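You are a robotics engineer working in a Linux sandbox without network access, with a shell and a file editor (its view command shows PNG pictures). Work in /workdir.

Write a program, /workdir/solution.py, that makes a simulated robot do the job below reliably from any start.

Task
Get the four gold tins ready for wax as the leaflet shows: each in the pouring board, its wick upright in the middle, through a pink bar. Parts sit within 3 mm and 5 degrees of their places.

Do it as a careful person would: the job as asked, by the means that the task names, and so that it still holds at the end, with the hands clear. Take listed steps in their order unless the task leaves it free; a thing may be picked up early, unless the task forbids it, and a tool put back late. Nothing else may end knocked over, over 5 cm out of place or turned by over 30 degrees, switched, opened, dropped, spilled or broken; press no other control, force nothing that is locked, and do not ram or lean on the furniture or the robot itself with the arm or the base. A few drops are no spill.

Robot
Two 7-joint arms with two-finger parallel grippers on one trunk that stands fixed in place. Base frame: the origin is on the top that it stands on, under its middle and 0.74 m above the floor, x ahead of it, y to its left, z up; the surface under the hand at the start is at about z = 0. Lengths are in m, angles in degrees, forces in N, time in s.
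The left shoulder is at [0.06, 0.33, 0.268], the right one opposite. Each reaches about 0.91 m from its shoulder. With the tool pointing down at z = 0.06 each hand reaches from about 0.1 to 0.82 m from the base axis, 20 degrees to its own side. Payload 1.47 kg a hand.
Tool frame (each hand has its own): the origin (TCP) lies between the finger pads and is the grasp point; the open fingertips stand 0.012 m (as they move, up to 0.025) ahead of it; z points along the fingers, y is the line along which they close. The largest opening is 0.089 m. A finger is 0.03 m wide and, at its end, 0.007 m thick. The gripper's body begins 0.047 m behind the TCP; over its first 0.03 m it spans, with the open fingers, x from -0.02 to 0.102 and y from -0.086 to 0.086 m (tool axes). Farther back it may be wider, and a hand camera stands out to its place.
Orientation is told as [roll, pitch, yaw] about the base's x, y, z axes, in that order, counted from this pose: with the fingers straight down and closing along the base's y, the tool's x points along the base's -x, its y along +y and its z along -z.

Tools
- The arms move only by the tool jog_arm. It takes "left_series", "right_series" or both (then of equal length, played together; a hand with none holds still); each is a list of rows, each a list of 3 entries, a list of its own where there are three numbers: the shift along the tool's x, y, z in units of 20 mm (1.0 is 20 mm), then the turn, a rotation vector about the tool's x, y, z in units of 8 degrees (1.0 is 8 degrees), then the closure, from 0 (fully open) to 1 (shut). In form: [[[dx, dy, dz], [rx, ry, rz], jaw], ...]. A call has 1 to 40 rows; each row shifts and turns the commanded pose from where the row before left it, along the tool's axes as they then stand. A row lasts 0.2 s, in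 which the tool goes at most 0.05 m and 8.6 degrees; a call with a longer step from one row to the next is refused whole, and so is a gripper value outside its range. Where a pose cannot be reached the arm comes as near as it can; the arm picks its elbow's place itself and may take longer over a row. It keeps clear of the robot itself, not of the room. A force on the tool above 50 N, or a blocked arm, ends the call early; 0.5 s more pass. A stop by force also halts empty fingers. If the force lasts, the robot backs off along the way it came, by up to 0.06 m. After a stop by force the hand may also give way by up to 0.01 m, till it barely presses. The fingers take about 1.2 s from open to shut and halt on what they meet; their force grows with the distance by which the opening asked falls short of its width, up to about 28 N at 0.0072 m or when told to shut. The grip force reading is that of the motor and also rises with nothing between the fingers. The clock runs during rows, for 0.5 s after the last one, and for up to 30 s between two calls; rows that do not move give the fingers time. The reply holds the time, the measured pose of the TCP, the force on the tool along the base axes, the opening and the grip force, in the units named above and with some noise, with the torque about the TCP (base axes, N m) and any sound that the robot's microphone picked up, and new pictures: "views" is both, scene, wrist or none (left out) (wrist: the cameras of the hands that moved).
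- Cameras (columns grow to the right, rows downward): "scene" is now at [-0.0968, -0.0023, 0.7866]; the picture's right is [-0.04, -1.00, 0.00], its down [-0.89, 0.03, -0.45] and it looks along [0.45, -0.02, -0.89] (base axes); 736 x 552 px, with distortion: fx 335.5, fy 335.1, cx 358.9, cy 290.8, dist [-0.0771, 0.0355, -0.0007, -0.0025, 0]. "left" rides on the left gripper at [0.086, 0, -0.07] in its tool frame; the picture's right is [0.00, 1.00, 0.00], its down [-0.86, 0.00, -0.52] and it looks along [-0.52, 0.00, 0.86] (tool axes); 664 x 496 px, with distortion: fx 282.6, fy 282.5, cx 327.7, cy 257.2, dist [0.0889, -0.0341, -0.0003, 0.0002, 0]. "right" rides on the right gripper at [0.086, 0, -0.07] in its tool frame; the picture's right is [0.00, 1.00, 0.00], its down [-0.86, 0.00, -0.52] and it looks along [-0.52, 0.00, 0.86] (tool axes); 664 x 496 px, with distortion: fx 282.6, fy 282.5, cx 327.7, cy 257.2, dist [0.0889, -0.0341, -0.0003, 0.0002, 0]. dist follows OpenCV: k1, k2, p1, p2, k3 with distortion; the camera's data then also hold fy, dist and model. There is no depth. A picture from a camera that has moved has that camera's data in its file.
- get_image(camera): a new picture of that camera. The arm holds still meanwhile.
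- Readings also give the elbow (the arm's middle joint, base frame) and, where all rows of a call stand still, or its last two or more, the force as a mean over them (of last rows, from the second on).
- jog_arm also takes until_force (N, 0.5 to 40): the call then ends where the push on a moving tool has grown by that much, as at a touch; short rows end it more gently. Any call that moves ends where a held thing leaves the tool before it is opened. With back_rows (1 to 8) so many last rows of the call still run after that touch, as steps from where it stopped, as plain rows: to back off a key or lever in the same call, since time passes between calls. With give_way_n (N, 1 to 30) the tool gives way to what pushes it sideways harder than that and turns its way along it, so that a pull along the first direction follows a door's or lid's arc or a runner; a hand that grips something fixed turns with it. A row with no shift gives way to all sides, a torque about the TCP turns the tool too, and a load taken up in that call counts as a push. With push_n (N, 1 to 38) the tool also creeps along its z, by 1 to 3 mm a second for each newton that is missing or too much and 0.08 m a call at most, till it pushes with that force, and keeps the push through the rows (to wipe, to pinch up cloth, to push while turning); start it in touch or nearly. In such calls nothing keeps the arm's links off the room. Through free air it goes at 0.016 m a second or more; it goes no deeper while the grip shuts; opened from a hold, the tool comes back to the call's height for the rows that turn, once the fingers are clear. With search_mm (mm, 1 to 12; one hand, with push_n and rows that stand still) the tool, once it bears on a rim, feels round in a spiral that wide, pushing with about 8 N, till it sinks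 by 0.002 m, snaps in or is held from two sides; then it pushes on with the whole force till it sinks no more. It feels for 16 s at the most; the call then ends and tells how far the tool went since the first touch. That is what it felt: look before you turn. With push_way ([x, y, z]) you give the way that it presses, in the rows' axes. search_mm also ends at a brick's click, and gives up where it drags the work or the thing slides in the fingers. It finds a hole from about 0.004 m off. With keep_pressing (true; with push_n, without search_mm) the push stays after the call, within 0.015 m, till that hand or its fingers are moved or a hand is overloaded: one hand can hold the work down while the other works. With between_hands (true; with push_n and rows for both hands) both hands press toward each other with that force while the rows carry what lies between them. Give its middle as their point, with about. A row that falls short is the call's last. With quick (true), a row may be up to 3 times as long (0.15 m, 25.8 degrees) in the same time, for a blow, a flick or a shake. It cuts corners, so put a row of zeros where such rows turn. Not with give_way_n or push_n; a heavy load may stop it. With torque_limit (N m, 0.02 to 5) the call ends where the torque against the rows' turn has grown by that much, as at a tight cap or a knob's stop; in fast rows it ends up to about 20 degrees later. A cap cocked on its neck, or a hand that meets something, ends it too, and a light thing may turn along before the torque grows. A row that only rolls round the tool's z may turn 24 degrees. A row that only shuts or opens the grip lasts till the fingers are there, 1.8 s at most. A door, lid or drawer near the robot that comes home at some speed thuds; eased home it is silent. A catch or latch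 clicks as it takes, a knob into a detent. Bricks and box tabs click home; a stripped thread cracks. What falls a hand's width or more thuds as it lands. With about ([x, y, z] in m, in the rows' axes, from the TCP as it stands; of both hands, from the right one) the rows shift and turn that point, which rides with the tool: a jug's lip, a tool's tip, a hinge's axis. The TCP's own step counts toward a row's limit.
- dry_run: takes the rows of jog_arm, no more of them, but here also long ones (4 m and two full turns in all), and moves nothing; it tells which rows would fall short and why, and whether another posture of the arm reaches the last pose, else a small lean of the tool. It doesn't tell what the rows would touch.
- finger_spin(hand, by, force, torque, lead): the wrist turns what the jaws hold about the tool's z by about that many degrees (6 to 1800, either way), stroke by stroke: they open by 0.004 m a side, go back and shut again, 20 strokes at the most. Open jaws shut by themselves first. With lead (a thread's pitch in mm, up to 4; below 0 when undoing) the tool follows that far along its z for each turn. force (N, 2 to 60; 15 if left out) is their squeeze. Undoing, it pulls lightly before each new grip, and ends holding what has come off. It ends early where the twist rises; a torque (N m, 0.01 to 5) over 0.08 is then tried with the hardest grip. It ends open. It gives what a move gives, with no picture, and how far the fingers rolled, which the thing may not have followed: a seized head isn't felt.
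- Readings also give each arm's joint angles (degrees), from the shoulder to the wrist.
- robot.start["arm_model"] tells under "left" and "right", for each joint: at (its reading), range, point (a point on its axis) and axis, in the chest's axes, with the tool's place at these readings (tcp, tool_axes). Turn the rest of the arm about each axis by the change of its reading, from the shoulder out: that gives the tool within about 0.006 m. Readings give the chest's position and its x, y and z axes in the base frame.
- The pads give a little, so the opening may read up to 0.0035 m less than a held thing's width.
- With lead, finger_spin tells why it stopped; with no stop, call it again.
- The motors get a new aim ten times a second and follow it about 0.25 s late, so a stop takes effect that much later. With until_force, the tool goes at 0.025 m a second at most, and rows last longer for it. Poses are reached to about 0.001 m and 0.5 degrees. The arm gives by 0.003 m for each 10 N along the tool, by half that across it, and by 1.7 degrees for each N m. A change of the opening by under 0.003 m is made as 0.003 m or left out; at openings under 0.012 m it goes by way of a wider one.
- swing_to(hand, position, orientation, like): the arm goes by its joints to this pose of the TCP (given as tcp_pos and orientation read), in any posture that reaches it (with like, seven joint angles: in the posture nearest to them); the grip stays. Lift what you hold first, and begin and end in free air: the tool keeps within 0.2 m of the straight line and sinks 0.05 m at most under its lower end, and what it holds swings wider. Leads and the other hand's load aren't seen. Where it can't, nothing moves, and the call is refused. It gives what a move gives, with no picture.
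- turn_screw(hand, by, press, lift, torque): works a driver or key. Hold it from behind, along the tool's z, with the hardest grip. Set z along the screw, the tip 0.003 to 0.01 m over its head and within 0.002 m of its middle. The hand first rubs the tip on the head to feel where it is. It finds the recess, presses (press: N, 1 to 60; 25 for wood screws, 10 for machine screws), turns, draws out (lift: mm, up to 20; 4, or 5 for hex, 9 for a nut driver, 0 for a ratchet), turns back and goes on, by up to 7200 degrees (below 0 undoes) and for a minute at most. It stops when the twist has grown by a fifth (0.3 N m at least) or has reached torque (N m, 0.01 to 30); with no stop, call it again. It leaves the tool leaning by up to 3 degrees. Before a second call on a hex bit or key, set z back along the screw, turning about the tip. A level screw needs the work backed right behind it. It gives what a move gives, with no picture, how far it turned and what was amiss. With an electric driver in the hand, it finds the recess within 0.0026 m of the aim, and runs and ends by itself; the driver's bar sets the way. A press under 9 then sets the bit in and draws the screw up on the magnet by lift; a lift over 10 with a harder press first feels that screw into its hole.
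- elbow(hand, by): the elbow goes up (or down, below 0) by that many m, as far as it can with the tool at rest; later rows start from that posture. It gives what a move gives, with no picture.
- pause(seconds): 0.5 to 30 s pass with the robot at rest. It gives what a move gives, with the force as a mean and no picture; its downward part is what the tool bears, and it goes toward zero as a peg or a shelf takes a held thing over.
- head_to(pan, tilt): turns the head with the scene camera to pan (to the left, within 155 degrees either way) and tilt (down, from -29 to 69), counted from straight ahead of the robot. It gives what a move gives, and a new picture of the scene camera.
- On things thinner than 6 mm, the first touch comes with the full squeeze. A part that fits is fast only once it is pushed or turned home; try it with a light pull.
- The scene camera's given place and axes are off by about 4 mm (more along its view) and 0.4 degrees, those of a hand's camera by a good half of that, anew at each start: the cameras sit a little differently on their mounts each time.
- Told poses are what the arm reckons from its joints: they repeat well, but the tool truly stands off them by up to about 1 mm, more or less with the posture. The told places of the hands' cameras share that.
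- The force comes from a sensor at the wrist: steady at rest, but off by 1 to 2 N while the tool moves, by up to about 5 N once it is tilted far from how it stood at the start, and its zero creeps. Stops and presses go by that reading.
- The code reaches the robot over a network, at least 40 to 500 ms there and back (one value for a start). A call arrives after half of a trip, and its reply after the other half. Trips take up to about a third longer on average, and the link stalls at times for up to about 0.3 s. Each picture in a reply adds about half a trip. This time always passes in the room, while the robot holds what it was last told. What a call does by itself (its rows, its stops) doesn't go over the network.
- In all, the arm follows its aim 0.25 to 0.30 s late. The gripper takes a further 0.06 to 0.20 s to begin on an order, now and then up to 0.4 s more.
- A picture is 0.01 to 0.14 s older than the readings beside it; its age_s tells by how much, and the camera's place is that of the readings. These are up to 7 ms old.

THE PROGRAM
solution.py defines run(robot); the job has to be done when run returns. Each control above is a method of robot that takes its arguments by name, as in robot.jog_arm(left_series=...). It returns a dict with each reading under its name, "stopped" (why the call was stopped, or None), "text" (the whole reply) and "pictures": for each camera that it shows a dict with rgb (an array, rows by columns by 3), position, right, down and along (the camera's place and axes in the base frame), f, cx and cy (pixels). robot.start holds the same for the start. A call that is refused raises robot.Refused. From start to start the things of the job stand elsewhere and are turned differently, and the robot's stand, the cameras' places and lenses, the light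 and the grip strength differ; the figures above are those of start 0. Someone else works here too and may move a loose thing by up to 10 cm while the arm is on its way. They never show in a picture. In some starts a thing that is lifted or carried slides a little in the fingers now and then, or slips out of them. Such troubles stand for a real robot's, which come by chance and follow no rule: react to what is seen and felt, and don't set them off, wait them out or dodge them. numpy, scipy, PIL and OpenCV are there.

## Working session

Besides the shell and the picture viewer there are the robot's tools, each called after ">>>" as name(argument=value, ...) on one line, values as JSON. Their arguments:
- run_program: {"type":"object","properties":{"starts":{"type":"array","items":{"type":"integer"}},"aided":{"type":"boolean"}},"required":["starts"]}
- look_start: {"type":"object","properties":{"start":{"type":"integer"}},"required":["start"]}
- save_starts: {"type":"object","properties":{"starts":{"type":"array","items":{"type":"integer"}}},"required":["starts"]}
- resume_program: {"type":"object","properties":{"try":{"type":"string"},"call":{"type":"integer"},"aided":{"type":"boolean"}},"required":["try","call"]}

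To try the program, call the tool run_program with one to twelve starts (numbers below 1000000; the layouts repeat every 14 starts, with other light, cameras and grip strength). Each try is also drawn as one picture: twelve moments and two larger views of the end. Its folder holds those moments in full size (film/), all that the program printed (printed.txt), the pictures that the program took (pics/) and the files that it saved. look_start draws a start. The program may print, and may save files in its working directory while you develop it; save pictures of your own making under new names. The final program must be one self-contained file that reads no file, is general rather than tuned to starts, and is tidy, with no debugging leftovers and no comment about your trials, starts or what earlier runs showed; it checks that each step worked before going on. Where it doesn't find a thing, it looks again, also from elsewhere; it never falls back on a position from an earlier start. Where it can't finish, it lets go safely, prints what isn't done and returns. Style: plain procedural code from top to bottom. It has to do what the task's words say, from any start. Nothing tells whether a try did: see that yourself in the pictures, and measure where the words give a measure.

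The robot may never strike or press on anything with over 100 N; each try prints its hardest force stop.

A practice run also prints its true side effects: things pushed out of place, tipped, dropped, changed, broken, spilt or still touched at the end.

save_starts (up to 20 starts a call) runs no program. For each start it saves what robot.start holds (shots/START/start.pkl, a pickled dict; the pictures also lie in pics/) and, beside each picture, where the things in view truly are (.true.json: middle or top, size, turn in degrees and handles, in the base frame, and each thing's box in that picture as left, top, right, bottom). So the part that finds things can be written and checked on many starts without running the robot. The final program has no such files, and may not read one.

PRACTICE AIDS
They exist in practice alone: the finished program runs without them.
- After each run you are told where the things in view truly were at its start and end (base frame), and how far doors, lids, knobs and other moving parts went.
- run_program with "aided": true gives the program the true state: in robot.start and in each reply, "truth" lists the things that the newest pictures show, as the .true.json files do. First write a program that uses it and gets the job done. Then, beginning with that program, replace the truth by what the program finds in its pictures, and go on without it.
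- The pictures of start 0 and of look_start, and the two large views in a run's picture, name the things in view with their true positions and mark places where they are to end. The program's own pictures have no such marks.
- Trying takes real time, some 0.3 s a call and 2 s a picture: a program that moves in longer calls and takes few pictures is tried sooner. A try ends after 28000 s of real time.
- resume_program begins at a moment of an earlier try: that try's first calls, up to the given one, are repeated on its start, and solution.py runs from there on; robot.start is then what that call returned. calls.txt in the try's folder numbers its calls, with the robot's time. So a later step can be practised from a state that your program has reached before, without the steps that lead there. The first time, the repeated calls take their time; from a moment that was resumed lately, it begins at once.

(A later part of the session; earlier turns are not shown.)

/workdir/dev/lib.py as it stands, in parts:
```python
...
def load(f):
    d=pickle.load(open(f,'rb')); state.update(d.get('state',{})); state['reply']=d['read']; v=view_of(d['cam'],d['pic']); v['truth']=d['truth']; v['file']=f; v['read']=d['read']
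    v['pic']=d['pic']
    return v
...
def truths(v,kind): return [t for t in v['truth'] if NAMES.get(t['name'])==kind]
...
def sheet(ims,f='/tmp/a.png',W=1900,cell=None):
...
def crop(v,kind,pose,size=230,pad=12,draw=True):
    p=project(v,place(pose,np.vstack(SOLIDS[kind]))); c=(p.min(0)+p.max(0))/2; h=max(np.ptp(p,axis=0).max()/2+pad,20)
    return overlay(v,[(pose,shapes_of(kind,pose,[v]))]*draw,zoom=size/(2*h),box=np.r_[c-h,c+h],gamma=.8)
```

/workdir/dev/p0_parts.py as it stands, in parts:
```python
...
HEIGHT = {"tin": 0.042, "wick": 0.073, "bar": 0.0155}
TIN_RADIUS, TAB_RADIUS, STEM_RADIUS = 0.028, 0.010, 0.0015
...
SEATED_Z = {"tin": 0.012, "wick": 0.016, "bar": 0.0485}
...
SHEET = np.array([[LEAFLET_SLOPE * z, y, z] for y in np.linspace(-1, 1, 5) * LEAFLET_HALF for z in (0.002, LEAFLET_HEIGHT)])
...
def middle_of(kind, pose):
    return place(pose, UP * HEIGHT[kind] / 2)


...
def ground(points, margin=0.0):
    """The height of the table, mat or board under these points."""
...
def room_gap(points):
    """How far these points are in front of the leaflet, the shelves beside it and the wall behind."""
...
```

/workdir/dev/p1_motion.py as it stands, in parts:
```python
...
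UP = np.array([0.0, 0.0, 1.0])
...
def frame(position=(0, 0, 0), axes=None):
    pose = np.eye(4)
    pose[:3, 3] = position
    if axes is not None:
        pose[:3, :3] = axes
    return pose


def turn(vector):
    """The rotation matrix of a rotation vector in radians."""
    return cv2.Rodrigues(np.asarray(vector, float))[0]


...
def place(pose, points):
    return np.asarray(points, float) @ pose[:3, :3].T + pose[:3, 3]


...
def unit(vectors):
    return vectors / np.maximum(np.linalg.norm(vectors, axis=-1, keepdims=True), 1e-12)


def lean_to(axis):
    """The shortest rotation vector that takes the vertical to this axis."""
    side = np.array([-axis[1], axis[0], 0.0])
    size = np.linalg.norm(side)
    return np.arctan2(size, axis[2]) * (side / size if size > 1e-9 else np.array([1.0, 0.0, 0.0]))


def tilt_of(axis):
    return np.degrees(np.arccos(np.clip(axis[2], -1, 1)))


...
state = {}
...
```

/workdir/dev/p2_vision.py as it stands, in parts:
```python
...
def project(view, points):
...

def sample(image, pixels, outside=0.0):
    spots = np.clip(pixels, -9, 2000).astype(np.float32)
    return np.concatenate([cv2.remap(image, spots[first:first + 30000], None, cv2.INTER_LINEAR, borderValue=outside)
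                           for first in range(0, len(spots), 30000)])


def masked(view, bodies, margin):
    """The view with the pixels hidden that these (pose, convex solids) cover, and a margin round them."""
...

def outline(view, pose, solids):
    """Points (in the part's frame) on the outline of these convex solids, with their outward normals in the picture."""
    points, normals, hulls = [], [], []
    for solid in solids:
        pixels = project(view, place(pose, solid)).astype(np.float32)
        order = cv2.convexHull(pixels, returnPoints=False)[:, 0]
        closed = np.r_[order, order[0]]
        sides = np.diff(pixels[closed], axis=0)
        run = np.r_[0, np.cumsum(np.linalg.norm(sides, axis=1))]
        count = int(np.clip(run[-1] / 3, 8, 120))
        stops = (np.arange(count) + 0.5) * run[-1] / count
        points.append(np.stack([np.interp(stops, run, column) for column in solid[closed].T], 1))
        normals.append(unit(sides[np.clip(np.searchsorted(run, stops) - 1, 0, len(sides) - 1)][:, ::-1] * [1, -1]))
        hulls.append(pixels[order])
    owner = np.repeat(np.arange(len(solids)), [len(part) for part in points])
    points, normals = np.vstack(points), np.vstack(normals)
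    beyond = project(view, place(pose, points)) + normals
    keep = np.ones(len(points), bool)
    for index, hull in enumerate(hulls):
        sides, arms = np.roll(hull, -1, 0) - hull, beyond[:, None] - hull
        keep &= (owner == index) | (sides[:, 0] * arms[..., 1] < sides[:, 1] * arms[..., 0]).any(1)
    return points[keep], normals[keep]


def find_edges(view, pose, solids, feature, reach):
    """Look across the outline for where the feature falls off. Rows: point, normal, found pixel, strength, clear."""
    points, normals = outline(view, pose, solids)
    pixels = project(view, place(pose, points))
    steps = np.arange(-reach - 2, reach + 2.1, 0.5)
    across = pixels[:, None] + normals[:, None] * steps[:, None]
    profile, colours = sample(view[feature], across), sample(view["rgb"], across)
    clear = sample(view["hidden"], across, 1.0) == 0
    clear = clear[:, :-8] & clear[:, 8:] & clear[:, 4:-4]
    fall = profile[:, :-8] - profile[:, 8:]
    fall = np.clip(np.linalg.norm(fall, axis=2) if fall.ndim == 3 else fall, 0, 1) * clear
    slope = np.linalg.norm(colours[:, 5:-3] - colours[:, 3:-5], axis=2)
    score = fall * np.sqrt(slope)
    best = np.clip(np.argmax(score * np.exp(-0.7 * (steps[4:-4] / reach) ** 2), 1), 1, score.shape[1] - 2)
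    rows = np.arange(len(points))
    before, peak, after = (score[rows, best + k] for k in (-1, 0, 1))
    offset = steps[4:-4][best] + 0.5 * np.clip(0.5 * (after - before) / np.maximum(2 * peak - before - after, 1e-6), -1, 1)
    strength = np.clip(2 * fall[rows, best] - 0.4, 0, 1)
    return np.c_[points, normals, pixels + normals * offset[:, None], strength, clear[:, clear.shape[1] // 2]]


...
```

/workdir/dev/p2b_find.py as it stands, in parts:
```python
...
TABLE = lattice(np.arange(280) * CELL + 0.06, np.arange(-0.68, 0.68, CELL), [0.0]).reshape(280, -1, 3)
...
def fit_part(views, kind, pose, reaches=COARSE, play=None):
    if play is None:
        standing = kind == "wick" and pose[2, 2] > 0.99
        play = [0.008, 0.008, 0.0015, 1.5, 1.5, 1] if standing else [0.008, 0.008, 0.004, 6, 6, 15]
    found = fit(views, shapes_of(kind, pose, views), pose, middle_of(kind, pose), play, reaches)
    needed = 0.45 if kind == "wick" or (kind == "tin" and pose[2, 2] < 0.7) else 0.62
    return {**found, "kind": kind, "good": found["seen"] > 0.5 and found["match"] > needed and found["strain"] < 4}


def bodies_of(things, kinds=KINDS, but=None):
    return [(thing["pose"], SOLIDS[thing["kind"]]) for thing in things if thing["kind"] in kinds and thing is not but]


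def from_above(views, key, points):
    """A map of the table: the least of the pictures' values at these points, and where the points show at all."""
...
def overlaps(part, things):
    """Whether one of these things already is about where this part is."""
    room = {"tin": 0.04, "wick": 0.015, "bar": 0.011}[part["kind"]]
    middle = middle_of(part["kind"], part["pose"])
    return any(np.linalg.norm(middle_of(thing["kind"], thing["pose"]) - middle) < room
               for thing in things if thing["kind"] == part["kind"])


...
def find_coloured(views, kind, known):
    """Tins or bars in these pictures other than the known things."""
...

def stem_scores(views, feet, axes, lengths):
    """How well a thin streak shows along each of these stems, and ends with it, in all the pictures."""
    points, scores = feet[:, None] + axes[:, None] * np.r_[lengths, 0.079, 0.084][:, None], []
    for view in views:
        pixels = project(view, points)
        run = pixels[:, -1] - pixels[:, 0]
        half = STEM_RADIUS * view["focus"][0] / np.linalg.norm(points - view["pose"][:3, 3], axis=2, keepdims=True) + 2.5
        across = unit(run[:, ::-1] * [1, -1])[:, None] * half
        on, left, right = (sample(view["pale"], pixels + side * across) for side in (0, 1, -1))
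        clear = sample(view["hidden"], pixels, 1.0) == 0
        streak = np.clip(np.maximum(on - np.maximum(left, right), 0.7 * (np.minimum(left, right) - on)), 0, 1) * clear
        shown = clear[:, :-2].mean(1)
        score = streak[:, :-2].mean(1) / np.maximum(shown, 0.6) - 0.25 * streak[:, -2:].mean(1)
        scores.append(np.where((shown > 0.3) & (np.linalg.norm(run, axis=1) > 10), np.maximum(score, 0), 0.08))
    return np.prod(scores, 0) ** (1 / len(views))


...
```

View /tmp/a.png

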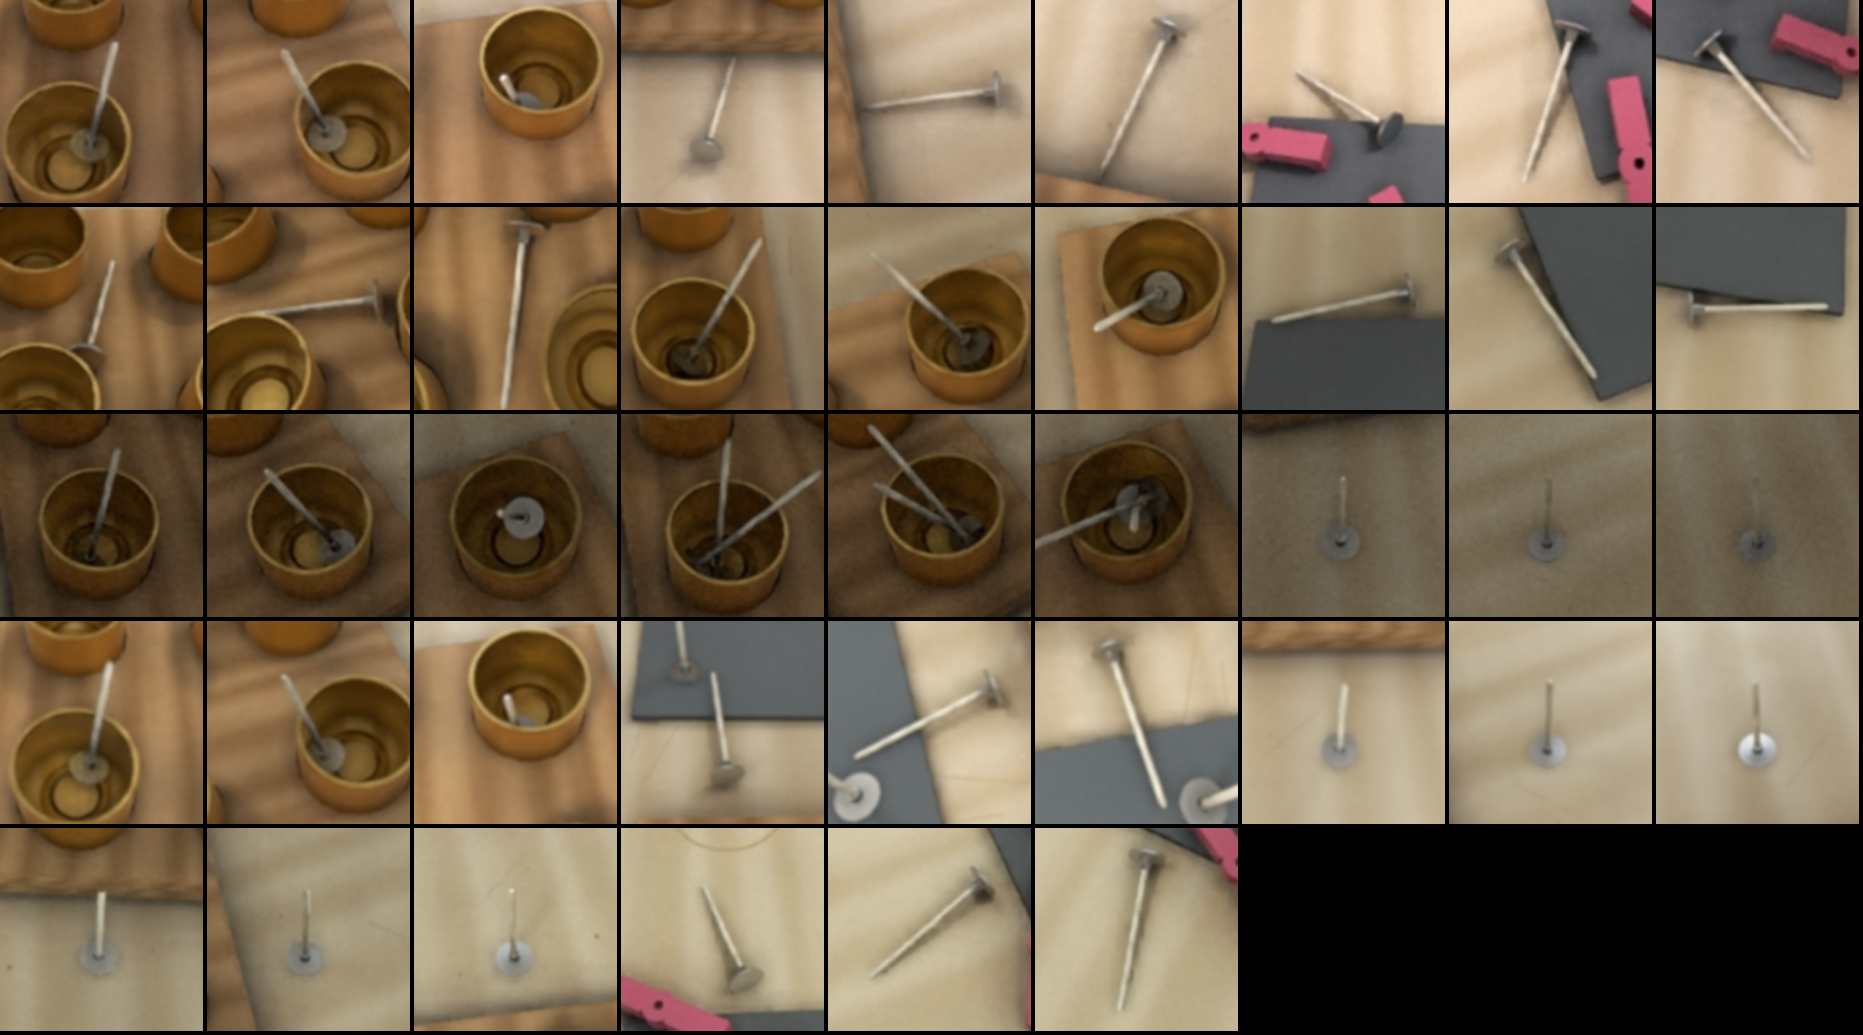

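```bash
cd /workdir; python - <<'EOF'
p='/workdir/dev/p2_vision.py'; s=open(p).read()
s=s.replace('''def outline(view''','''def behind_tins(view, points):
    """Which of these points the wall of a standing tin hides from the camera."""
    camera, hidden = view["pose"][:3, 3], np.zeros(points.shape[:-1], bool)
    for tin in [thing["pose"] for thing in state["things"] if thing["kind"] == "tin" and thing["pose"][2, 2] > 0.9]:
        top = place(tin, UP * HEIGHT["tin"])
        near = points[..., :2] - top[:2]
        run = (camera - points)[..., :2] * np.clip((top[2] - points[..., 2:]) / (camera[2] - points[..., 2:] + 1e-9), 0, 1)
        share = np.clip(-(near * run).sum(-1) / ((run * run).sum(-1) + 1e-12), 0, 1)
        least, *ends = (np.linalg.norm(near + run * s, axis=-1) for s in (share[..., None], 0, 1))
        hidden |= (least < TIN_RADIUS - 0.0005) & (np.maximum(*ends) > TIN_RADIUS - 0.0025) & (points[..., 2] < top[2] - 0.008)
    return hidden


def outline(view''')
s=s.replace('''    clear = clear[:, :-8] & clear[:, 8:] & clear[:, 4:-4]
''','''    clear = clear[:, :-8] & clear[:, 8:] & clear[:, 4:-4]
    if feature != "gold":
        clear &= ~behind_tins(view, place(pose, points))[:, None]
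''')
s=s.replace('''def sample(image''','''def sight_lines(view, pixels):
    """The directions in which the camera sees these pixels."""
    lens = np.array([[view["focus"][0], 0, view["middle"][0]], [0, view["focus"][1], view["middle"][1]], [0, 0, 1]])
    flat = cv2.undistortPoints(pixels.reshape(-1, 1, 2).astype(float), lens, np.array(view["dist"], float))[:, 0]
    return (np.c_[flat, np.ones(len(flat))] @ view["pose"][:3, :3].T).reshape(*pixels.shape[:-1], 3)


def sample(image''')
open(p,'w').write(s)
p='/workdir/dev/p2b_find.py'; s=open(p).read()
a=s.index('def stem_scores(')
s=s[:a]+'''def stem_scores(views, feet, axes):
    """How well a pale streak shows along each of these stems, and ends with it, in all the pictures."""
    lengths = np.r_[np.linspace(0.010, 0.070, 13), 0.078, 0.084, -0.012, -0.018]
    points, scores = feet[:, None] + axes[:, None] * lengths[:, None], []
    for view in views:
        pixels = project(view, points)
        run = pixels[:, 12] - pixels[:, 0]
        half = STEM_RADIUS * view["focus"][0] / np.linalg.norm(points - view["pose"][:3, 3], axis=2, keepdims=True) + 2
        across = unit(run[:, ::-1] * [1, -1])[:, None] * half
        pale, cool = (np.array([sample(view[key], pixels + side * across) for side in (0, 1, -1)]) for key in ("pale", "cool"))
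        streak = np.max([pale[0] - pale[1:].max(0), 0.7 * (cool[0] - cool[1:].max(0)),
                         (pale[1:].min(0) - pale[0]) * (axes[:, 2:] > 0.99)], 0)
        clear = (sample(view["hidden"], pixels, 1.0) == 0) & ~behind_tins(view, points)
        streak, shown = np.sqrt(np.clip(streak, 0, 1)) * clear, clear[:, :13].mean(1)
        score = streak[:, :13].mean(1) / np.maximum(shown, 0.6) - 0.3 * streak[:, 13:15].mean(1) - 0.2 * streak[:, 15:].mean(1)
        scores.append(np.where((shown > 0.3) & (np.linalg.norm(run, axis=1) > 8), np.maximum(score, 0.02), 0.3))
    return np.prod(scores, 0) ** (1 / len(views))


def streaks(view):
    """The lines of sight to both ends of the pale streaks in a picture."""
    disc = cv2.getStructuringElement(cv2.MORPH_ELLIPSE, (9, 9))
    pale, cool = (cv2.morphologyEx(view[key], cv2.MORPH_TOPHAT, disc) for key in ("pale", "cool"))
    marks = (np.maximum(pale, 0.7 * cool) > 0.5) & (view["hidden"] == 0)
    lines = cv2.HoughLinesP(marks.astype(np.uint8), 1, np.pi / 180, 14, minLineLength=16, maxLineGap=3)
    ends = sight_lines(view, np.zeros((1, 2, 2)) if lines is None else lines.reshape(-1, 2, 2))
    spots = view["pose"][:3, 3] + ends[:, 0] * (view["pose"][2, 3] - 0.03) / np.maximum(-ends[:, 0, 2:], 0.01)
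    return ends[(room_gap(spots) > -0.03) & (np.linalg.norm(spots - view["pose"][:3, 3], axis=1) < 0.45)]


def leaning_guesses(first, second):
    """Feet and axes of stems at any slant, where a streak in one picture meets a streak in the other."""
    rays, others = streaks(first), streaks(second)
    normals = np.cross(others[:, 0], others[:, 1])
    ranges = normals @ (second["pose"] - first["pose"])[:3, 3] / (rays @ normals.T + 1e-12)
    ends = (first["pose"][:3, 3] + ranges[..., None] * rays[:, :, None]).swapaxes(1, 2).reshape(-1, 2, 3)
    ends = ends[(np.abs(ends[..., 2] - 0.045) < 0.055).all(1) & (np.linalg.norm(ends[:, 0] - ends[:, 1], axis=1) < 0.08)]
    axes = np.repeat(unit(np.vstack([ends[:, 0] - ends[:, 1], ends[:, 1] - ends[:, 0]])), 21, 0)
    feet = np.repeat(np.tile(ends.mean(1), (2, 1)), 21, 0) - axes * np.tile(np.linspace(0.005, 0.065, 21), 2 * len(ends))[:, None]
    raised = feet[:, 2] - TAB_RADIUS * np.hypot(axes[:, 0], axes[:, 1]) - ground(feet)
    rests = (raised > -0.004 - 0.006 * (ground(feet) > SEATED_Z["tin"])) & (raised < 0.005) & (axes[:, 2] > -0.45)
    return feet[rests], axes[rests]


def find_wicks(views, known):
    """Wicks in two pictures other than the known things, the likeliest first."""
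    views = [masked(view, bodies_of(known, ["wick", "bar"]) + [(state["leaflet"], [SHEET])], 3) for view in views]
    base = TABLE + UP * ground(TABLE)[..., None]
    thin = np.max([from_above(views, "thin", base + UP * level)[0] for level in (0.0, 0.02, 0.05)], 0)
    spots = base[(thin > 0.3) & (np.linalg.norm(base - views[0]["pose"][:3, 3], axis=2) < 0.45)]
    guesses = [(spots, spots * 0 + UP), leaning_guesses(*views), leaning_guesses(*views[::-1])]
    feet, axes = (np.vstack([np.eye(3)[2:], *column]) for column in zip(*guesses))
    scores, found = stem_scores(views, feet, axes), []
    for _ in range(20):
        best = scores.argmax()
        if scores[best] < 0.25:
            break
        part = fit_part(views, "wick", frame(feet[best], turn(lean_to(axes[best]))), (4, 3, 2, 2))
        part["score"] = stem_scores(views, part["pose"][None, :3, 3], part["pose"][None, :3, 2])[0]
        part["worth"] = part["score"] * part["matches"].mean()
        scores[(np.linalg.norm(feet - feet[best], axis=1) < 0.008) & (axes @ axes[best] > 0.96)] = 0
        found += [part] * int(part["good"])
    kept = []
    for part in sorted(found, key=lambda part: -part["worth"]):
        kept += [part] * int(not overlaps(part, known + kept))
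    return kept
'''
s=s.replace('''    return {**found, "kind": kind, "good": found["seen"] > 0.5 and''','''    return {**found, "kind": kind, "good": found["seen"] > 0.4 and''')
open(p,'w').write(s)
EOF
cat > /tmp/w.py <<'EOF'
exec(open('/workdir/dev/lib.py').read())
R=[];F=[];ims=[];T0=[]
for r in sorted(glob.glob('/workdir/runs/%s*'%sys.argv[1])):
    fs=sorted(glob.glob(r+'/*right__views*')+glob.glob(r+'/*right_look_over*'))
    for a,b in zip(fs,fs[1:]):
        na,nb=(int(x.split('/')[-1][:3]) for x in (a,b))
        if nb!=na+1: continue
        V=[load(a),load(b)]
        if not any(t['kind']=='bar' for t in state['things']): state['things']+=[dict(p,station=None) for p in find_coloured(V,'bar',[])]
        t0=time.time(); W=find_wicks(V,state['things']); T0.append(time.time()-t0)
        T=[t for t in truths(V[1],'wick') if t['centre'] in [u['centre'] for u in truths(V[0],'wick')] and not overlaps(dict(kind='wick',pose=frame(np.array(t['centre'])-UP*.0365)),state['things'])]
        used=set()
        for p in W:
            m=middle_of('wick',p['pose']); d=[np.linalg.norm(m-t['centre']) for t in T]; j=int(np.argmin(d)) if d else -1
            row=[p['worth'],p['score'],*p['matches'],p['seen'],tilt_of(p['pose'][:3,2])]
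            if j>=0 and d[j]<0.005 and abs(row[-1]-T[j]['tilt'])<7: used.add(j); R.append((row,r[-2:],na,round(d[j]*1000,1),T[j]['tilt']))
            else: F.append((row,r[-2:],na,(m*1000).round(),j>=0 and round(d[j]*1000),[crop(v,'wick',p['pose'],150) for v in V]))
        for j,t in enumerate(T):
            if j not in used and max(np.linalg.norm(t['centre']-v['pose'][:3,3]) for v in V)<0.37: print('MISS',r[-2:],na,t['centre'],t['tilt'])
R.sort(key=lambda x:x[0][0]); F.sort(key=lambda x:-x[0][0])
print(len(R),'real, weakest:');[print(np.array(x[0]),*x[1:]) for x in R[:10]]
print(len(F),'false, strongest:');[print(np.array(x[0]),*x[1:5]) for x in F[:12]]
print('time',np.mean(T0),np.max(T0)); sheet([i for x in F[:12] for i in x[5]],W=1250)
EOF
python /tmp/w.py '00[78]'
```

```text
MISS 15 3 [0.315, -0.259, 0.043] 0
MISS 15 28 [0.324, -0.058, 0.054] 14
MISS 15 38 [0.291, 0.046, 0.006] 97
MISS 15 38 [0.324, -0.058, 0.054] 14
MISS 15 38 [0.328, -0.079, 0.059] 0
MISS 15 39 [0.291, 0.046, 0.006] 97
MISS 15 39 [0.324, -0.058, 0.054] 14
MISS 15 39 [0.328, -0.079, 0.059] 0
MISS 16 27 [0.356, -0.156, 0.028] 97
MISS 16 32 [0.279, -0.108, 0.05] 39
MISS 16 37 [0.38, 0.179, 0.009] 92
MISS 16 37 [0.279, -0.108, 0.05] 39
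MISS 16 41 [0.279, -0.108, 0.05] 39
MISS 16 41 [0.356, -0.156, 0.028] 97
MISS 17 3 [0.309, -0.256, 0.043] 0
MISS 17 27 [0.361, -0.032, 0.054] 21
MISS 17 28 [0.361, -0.032, 0.054] 21
MISS 17 32 [0.348, -0.037, 0.05] 60
MISS 17 33 [0.364, -0.039, 0.053] 29
MISS 17 33 [0.348, -0.037, 0.05] 60
MISS 17 37 [0.364, -0.039, 0.053] 29
MISS 17 37 [0.348, -0.037, 0.05] 60
MISS 17 38 [0.348, -0.037, 0.05] 60
MISS 18 33 [0.372, -0.078, 0.054] 13
MISS 18 34 [0.372, -0.078, 0.054] 13
MISS 18 39 [0.392, -0.265, 0.009] 92
MISS 18 43 [0.371, -0.077, 0.054] 13
MISS 19 41 [0.412, -0.455, 0.006] 97
MISS 19 42 [0.412, -0.455, 0.006] 97
80 real, weakest:
[  0.3    0.5    0.57   0.62   1.   101.16] 15 43 3.8 102
[0.34 0.51 0.5  0.83 1.   0.49] 15 3 1.0 0
[0.36 0.62 0.43 0.71 1.   0.42] 12 3 1.0 0
[0.36 0.59 0.51 0.72 1.   0.26] 17 3 0.5 0
[0.36 0.58 0.45 0.81 1.   0.28] 17 38 0.9 0
[0.37 0.56 0.54 0.78 1.   0.2 ] 12 3 1.1 0
[0.39 0.65 0.49 0.7  1.   0.47] 16 3 1.2 0
[0.39 0.52 0.78 0.72 1.   0.46] 15 3 1.1 0
[0.4  0.64 0.54 0.71 1.   0.21] 19 37 0.7 0
[ 0.41  0.69  0.58  0.59  0.71 15.46] 18 29 3.2 13
233 false, strongest:
[ 0.65  0.79  0.77  0.87  0.88 66.17] 17 37 [356. -33.  45.] 11
[0.65 0.99 0.71 0.6  0.71 4.14] 15 38 [321. -59.  61.] 8
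[  0.65   0.99   0.69   0.62   1.   107.21] 16 37 [384. 180.   5.] 5
[ 0.6   0.91  0.64  0.69  0.6  60.15] 19 42 [ 380. -161.   52.] 72
[ 0.58  0.84  0.74  0.64  0.51 38.13] 19 32 [289. -59.  48.] 73
[ 0.56  0.75  0.85  0.64  0.81 69.4 ] 17 33 [352. -35.  48.] 5
[0.55 0.77 0.68 0.74 0.68 3.36] 15 38 [324. -83.  49.] 11
[ 0.54  0.82  0.74  0.58  0.51 62.95] 16 42 [ 285. -106.   46.] 7
[0.54 0.81 0.81 0.53 0.58 6.92] 17 38 [337. -43.  52.] 12
[ 0.53  0.8   0.72  0.6   0.97 89.06] 16 27 [ 358. -149.   28.] 8
[ 0.52  0.89  0.44  0.73  1.   86.76] 15 38 [291.  48.   8.] 3
[ 0.52  0.91  0.52  0.62  1.   93.14] 15 39 [292.  46.  11.] 5
time 1.1719135973188612 3.1302967071533203
```

```bash
cd /workdir; ls; ls dev runs; wc -l dev/*.py; cat dev/build.sh
```

```text
dev
pics
runs
shots
solution.py
start0
dev:
base.py
build.sh
cam.py
drops.py
e1.py
e2.py
e3.py
lib.py
mounts.pkl
p0_parts.py
p1_motion.py
p2_vision.py
p2b_find.py
p3_plan.py
p4_task.py
psheet.py
sheet.py
wrap.py

runs:
002_start12
003_start0
004_start0
005_start0
006_start1
006_start10
006_start11
006_start12
006_start13
006_start2
006_start7
006_start8
007_start0
007_start12
008_start15
008_start16
008_start17
008_start18
008_start19
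   38 dev/base.py
   37 dev/cam.py
   41 dev/drops.py
   39 dev/e1.py
   73 dev/e2.py
  106 dev/e3.py
   47 dev/lib.py
   93 dev/p0_parts.py
  193 dev/p1_motion.py
  165 dev/p2_vision.py
  225 dev/p2b_find.py
  231 dev/p3_plan.py
  414 dev/p4_task.py
   11 dev/psheet.py
   11 dev/sheet.py
   62 dev/wrap.py
 1786 total
#!/bin/bash
# usage: build.sh [extra files...]  -> solution.py
cd /workdir/dev
cat p1_motion.py p0_parts.py p2_vision.py p2b_find.py p3_plan.py p4_task.py "$@" > ../solution.py
python -m py_compile ../solution.py && wc -l ../solution.py; rm -rf ../__pycache__
```

```bash
cd /workdir/dev; cat p1_motion.py p0_parts.py
```

```text
import cv2
import numpy as np
from scipy.ndimage import maximum_filter1d
from scipy.spatial.distance import cdist
from scipy.spatial.transform import Rotation

# ---------------------------------------------------------------- poses

UP = np.array([0.0, 0.0, 1.0])
DOWN = np.diag([-1.0, 1.0, -1.0])


def frame(position=(0, 0, 0), axes=None):
    pose = np.eye(4)
    pose[:3, 3] = position
    if axes is not None:
        pose[:3, :3] = axes
    return pose


def turn(vector):
    """The rotation matrix of a rotation vector in radians."""
    return cv2.Rodrigues(np.asarray(vector, float))[0]


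def turn_of(axes):
    return Rotation.from_matrix(axes).as_rotvec()


def spin(degrees):
    return turn(UP * np.radians(degrees))


def place(pose, points):
    return np.asarray(points, float) @ pose[:3, :3].T + pose[:3, 3]


def shifted(pose, shift):
    return frame(pose[:3, 3] + shift, pose[:3, :3])


def unit(vectors):
    return vectors / np.maximum(np.linalg.norm(vectors, axis=-1, keepdims=True), 1e-12)


def lean_to(axis):
    """The shortest rotation vector that takes the vertical to this axis."""
    side = np.array([-axis[1], axis[0], 0.0])
    size = np.linalg.norm(side)
    return np.arctan2(size, axis[2]) * (side / size if size > 1e-9 else np.array([1.0, 0.0, 0.0]))


def tilt_of(axis):
    return np.degrees(np.arccos(np.clip(axis[2], -1, 1)))


def heading(vector):
    return np.degrees(np.arctan2(vector[1], vector[0]))


def wrapped(angle, period=360.0):
    return (angle + period / 2) % period - period / 2


def distance(a, b):
    return float(np.linalg.norm(a[:3, 3] - b[:3, 3]))


def angle_between(a, b):
    return float(np.degrees(np.linalg.norm(turn_of(a[:3, :3].T @ b[:3, :3]))))


def ring(radius, z, count):
    angle = np.arange(count) * 2 * np.pi / count
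    return np.c_[radius * np.cos(angle), radius * np.sin(angle), np.full(count, z)]


def lattice(xs, ys, zs):
    return np.stack(np.meshgrid(xs, ys, zs, indexing="ij"), -1).reshape(-1, 3)


def mirrored(solids, axis):
    return [solid * np.where(np.arange(3) == axis, side, 1) for side in (1, -1) for solid in solids]


def nudged(pose, pivot, change):
    """The pose shifted by change[:3] (m) and turned about the pivot by change[3:] (degrees)."""
    rotation = turn(np.radians(change[3:]))
    return frame(pivot + change[:3] + rotation @ (pose[:3, 3] - pivot), rotation @ pose[:3, :3])


# ---------------------------------------------------------------- the arms

HANDS = ("left", "right")
SHOULDER = {"left": np.array([0.06, 0.33, 0.268]), "right": np.array([0.06, -0.33, 0.268])}
OPEN = 0.0888
FLANGE = 0.247
WRIST_OFFSET = 0.076
TRAVEL_Z = 0.15

state = {}


def tool_at(x, y, z, yaw, lean=(0, 0, 0)):
    return frame((x, y, z), turn(lean) @ spin(yaw) @ DOWN)


def measured(hand):
    reply = state["reply"]
    axes = Rotation.from_euler("xyz", reply[hand + "_orientation"], degrees=True).as_matrix()
    return frame(reply[hand + "_tcp_pos"], axes @ DOWN)


def opening(hand):
    return state["reply"][hand + "_gripper_width"]


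def tool_angles(hand, pose):
    """The tool's lean, the arm's bearing, and the tool's twist (0 to 360) counted from that bearing."""
    lean = lean_to(-pose[:3, 2])
    yaw = heading(-turn(-lean) @ pose[:3, 0])
    bearing = heading(pose[:3, 3] - FLANGE * pose[:3, 2] - SHOULDER[hand])
    return lean, bearing, (yaw - bearing) % 360


def wrist_reach(hand, pose):
    """How far the wrist joint is from the shoulder."""
    along = pose[:3, 2]
    out = pose[:3, 3] - FLANGE * along - SHOULDER[hand]
    return np.hypot(out @ along, np.linalg.norm(np.cross(out, along)) - WRIST_OFFSET)


def route(hand, start, goal):
    """Poses along a straight line, turning the way that the last joint allows."""
    lean0, bearing0, twist0 = tool_angles(hand, start)
    lean1, bearing1, twist1 = tool_angles(hand, goal)
    yaw0, yaw1 = bearing0 + twist0, bearing1 + twist1
    angle = abs(yaw1 - yaw0) + np.degrees(np.linalg.norm(lean1 - lean0))
    count = int(max(1, np.ceil(distance(start, goal) / 0.035), np.ceil(angle / 8.0)))
    poses = []
    for s in np.arange(1, count + 1) / count:
        position = start[:3, 3] + s * (goal[:3, 3] - start[:3, 3])
        poses.append(tool_at(*position, yaw0 + s * (yaw1 - yaw0), lean0 + s * (lean1 - lean0)))
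    return poses


def line(start, goal, step=0.03):
    """Poses along a straight line with the shortest turn."""
    rotation = turn_of(goal[:3, :3] @ start[:3, :3].T)
    count = int(max(1, np.ceil(distance(start, goal) / step), np.ceil(np.degrees(np.linalg.norm(rotation)) / 8.0)))
    return [frame(start[:3, 3] + s * (goal[:3, 3] - start[:3, 3]), turn(s * rotation) @ start[:3, :3])
            for s in np.arange(1, count + 1) / count]


def rows_for(hand, poses):
    rows, before = [], state["aim"][hand]
    for pose in poses:
        step = np.linalg.inv(before) @ pose
        rows.append([(step[:3, 3] / 0.02).tolist(), (np.degrees(turn_of(step[:3, :3])) / 8).tolist(), state["jaw"][hand]])
        before = pose
    return rows


def follow(hand, poses, **options):
    """Run the tool through these poses. Returns why it stopped short, or None."""
    for first in range(0, len(poses), 40):
        part = poses[first:first + 40]
        state["reply"] = state["robot"].jog_arm(**{hand + "_series": rows_for(hand, part)}, **options)
        now, stopped = measured(hand), state["reply"]["stopped"]
        if stopped or distance(now, part[-1]) > 0.004 or angle_between(now, part[-1]) > 2:
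            state["aim"][hand] = now
            return stopped or "fell short"
        state["aim"][hand] = shifted(part[-1], 0.25 * (now[:3, 3] - part[-1][:3, 3]))
    return None


def slide(hand, goal, step=0.03, **options):
    return follow(hand, line(state["aim"][hand], goal, step), **options)


def set_jaw(hand, width):
    state["jaw"][hand] = float(np.clip(1 - width / OPEN, 0, 1))
    follow(hand, [state["aim"][hand]])


def reachable(hand, *legs):
    """Whether the arm can run through these lists of poses, one after the other, from where it is."""
    kept = [pose for leg in legs for pose in leg[::-1][::int(np.ceil(len(leg) / (40 // len(legs))))][::-1]]
    try:
        reply = state["robot"].dry_run(**{hand + "_series": rows_for(hand, kept)})
    except state["robot"].Refused:
        return False
    return "fall short" not in reply["text"]


# ---------------------------------------------------------------- the things, each in its own frame (origin under its middle)

KINDS = ("tin", "wick", "bar")
HEIGHT = {"tin": 0.042, "wick": 0.073, "bar": 0.0155}
TIN_RADIUS, TAB_RADIUS, STEM_RADIUS = 0.028, 0.010, 0.0015
BAR_HALF, BAR_SIDE, BOSS_RADIUS, FOOT_HEIGHT = 0.036, 0.007, 0.0085, 0.0055
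POCKETS = np.array([[0.048, 0.048], [-0.048, 0.048], [0.048, -0.048], [-0.048, -0.048]])
SEATED_Z = {"tin": 0.012, "wick": 0.016, "bar": 0.0485}
SLABS = {"board": (0.095, 0.095, 0.022), "tin mat": (0.095, 0.090, 0.006), "wick mat": (0.115, 0.095, 0.006)}
LEAFLET_HALF, LEAFLET_HEIGHT, LEAFLET_SLOPE = 0.21, 0.265, 0.51

STEM = np.vstack([ring(STEM_RADIUS, z, 8) for z in (0.016, HEIGHT["wick"])])
TAB = np.vstack([ring(TAB_RADIUS, z, 24) for z in (0, 0.001)])
MOUTH = ring(0.0259, 0.0417, 36)
POCKET_RIMS = [ring(0.029, SLABS["board"][2], 36) + [x, y, 0] for x, y in POCKETS]
SHEET = np.array([[LEAFLET_SLOPE * z, y, z] for y in np.linspace(-1, 1, 5) * LEAFLET_HALF for z in (0.002, LEAFLET_HEIGHT)])
SOLIDS = {
    "tin": [np.vstack([ring(0.0255, 0, 36), ring(0.0275, 0.002, 36), ring(TIN_RADIUS, HEIGHT["tin"], 36)])],
    "wick": [np.vstack([STEM, ring(0.002, 0, 8)]), TAB],
    "bar": [lattice([-BAR_HALF, 0, BAR_HALF], [-BAR_SIDE, BAR_SIDE], [FOOT_HEIGHT, 0.0153]),
            np.vstack([ring(0.0088, z, 20) for z in (FOOT_HEIGHT, 0.0153)]),
            *mirrored([np.vstack([lattice([0.0313, BAR_HALF], [-BAR_SIDE, BAR_SIDE], [0]),
                                  lattice([0.0278, BAR_HALF], [-BAR_SIDE, BAR_SIDE], [0.0064])])], 0)],
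    **{name: [lattice(np.linspace(-x, x, 5), np.linspace(-y, y, 5), [0, z])] for name, (x, y, z) in SLABS.items()},
}
CLOUD = {
    "tin": np.vstack([ring(TIN_RADIUS, z, count) for z, count in ((0.002, 24), (0.015, 24), (0.029, 24), (0.042, 48))]),
    "wick": np.vstack([ring(TAB_RADIUS, 0.0005, 12), lattice([0], [0], np.linspace(0.005, HEIGHT["wick"], 14))]),
    "bar": lattice(np.linspace(-BAR_HALF, BAR_HALF, 11), [-BAR_SIDE, BAR_SIDE], [0, HEIGHT["bar"]]),
}
FINGERS = mirrored([lattice([-0.0146, 0.0146], [0.0446, 0.0466], [-0.025, 0.0111]),
                    lattice([-0.0147, 0.0147], [0.0464, 0.0524], [-0.0055, 0.0113]),
                    lattice([-0.0147, 0.0147], [0.0464, 0.0533], [-0.025, -0.0055])], 1)
FINGER_LINKS = mirrored([lattice([-0.02, 0.016], [0.0484, 0.08], [-0.05, -0.022])], 1)


def middle_of(kind, pose):
    return place(pose, UP * HEIGHT[kind] / 2)


def resting(kind, axes, spot):
    """The pose of a part, turned like this, that rests with its middle over this spot of a level surface."""
    lowest = (np.vstack(SOLIDS[kind]) @ axes[2]).min()
    return frame(spot - np.r_[axes[:2, 2] * HEIGHT[kind] / 2, lowest], axes)


def ground(points, margin=0.0):
    """The height of the table, mat or board under these points."""
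    height = np.zeros(points.shape[:-1])
    for name, pose in state["slabs"].items():
        local = np.abs((points[..., :2] - pose[:2, 3]) @ pose[:2, :2])
        height = np.maximum(height, SLABS[name][2] * (local < np.add(SLABS[name][:2], margin)).all(-1))
    return height


def fingertip(width):
    """How far the fingertips stand ahead of the TCP at this opening."""
    return 0.012 + np.sqrt(0.055 ** 2 - (0.0355 - (OPEN - width) / 2) ** 2) - 0.042


def hand_boxes(narrow, wide):
    """Boxes (tool frame, one side of y) round the hand as it opens from narrow to wide."""
    tip = fingertip(narrow)
    return np.array([
        [[-0.015, narrow / 2, tip - 0.050], [0.015, wide / 2 + 0.009, tip]],
        [[-0.020, narrow / 2, -0.080], [0.020, wide / 2 + 0.028, tip - 0.042]],
        [[-0.020, narrow / 2, -0.090], [0.020, 0.060 + 0.3 * wide, tip - 0.056]],
        [[-0.022, 0.0, -0.090], [0.022, 0.052, -0.047]],
        [[-0.040, 0.0, -0.160], [0.040, 0.052, -0.085]],
        [[-0.048, 0.0, -0.300], [0.048, 0.048, -0.160]],
        [[0.069, 0.0, -0.090], [0.103, 0.014, -0.052]],
        [[0.030, 0.0, -0.140], [0.090, 0.006, -0.075]]])


def room_gap(points):
    """How far these points are in front of the leaflet, the shelves beside it and the wall behind."""
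    local = place(np.linalg.inv(state["leaflet"]), points)
    sheet = (LEAFLET_SLOPE * local[..., 2] - local[..., 0]) * 0.89
    sheet = np.maximum(sheet, np.maximum(np.abs(local[..., 1]) - LEAFLET_HALF, local[..., 2] - LEAFLET_HEIGHT) - 0.005)
    back = state["leaflet"][0, 3]
    shelves = np.maximum(back + 0.055 - points[..., 0], points[..., 2] - 0.12)
    return np.minimum(np.minimum(sheet, shelves), back + 0.17 - points[..., 0])


def body_gap(points):
    """About how far these points are from the arms' bases and the head's post."""
    gap = np.hypot(points[..., 0] - 0.03, points[..., 1]) - 0.06
    radius = np.interp(points[..., 2], [0.12, 0.22], [0.065, 0.105])
    for shoulder in SHOULDER.values():
        gap = np.minimum(gap, np.linalg.norm(points[..., :2] - shoulder[:2], axis=-1) - radius)
    return gap
```

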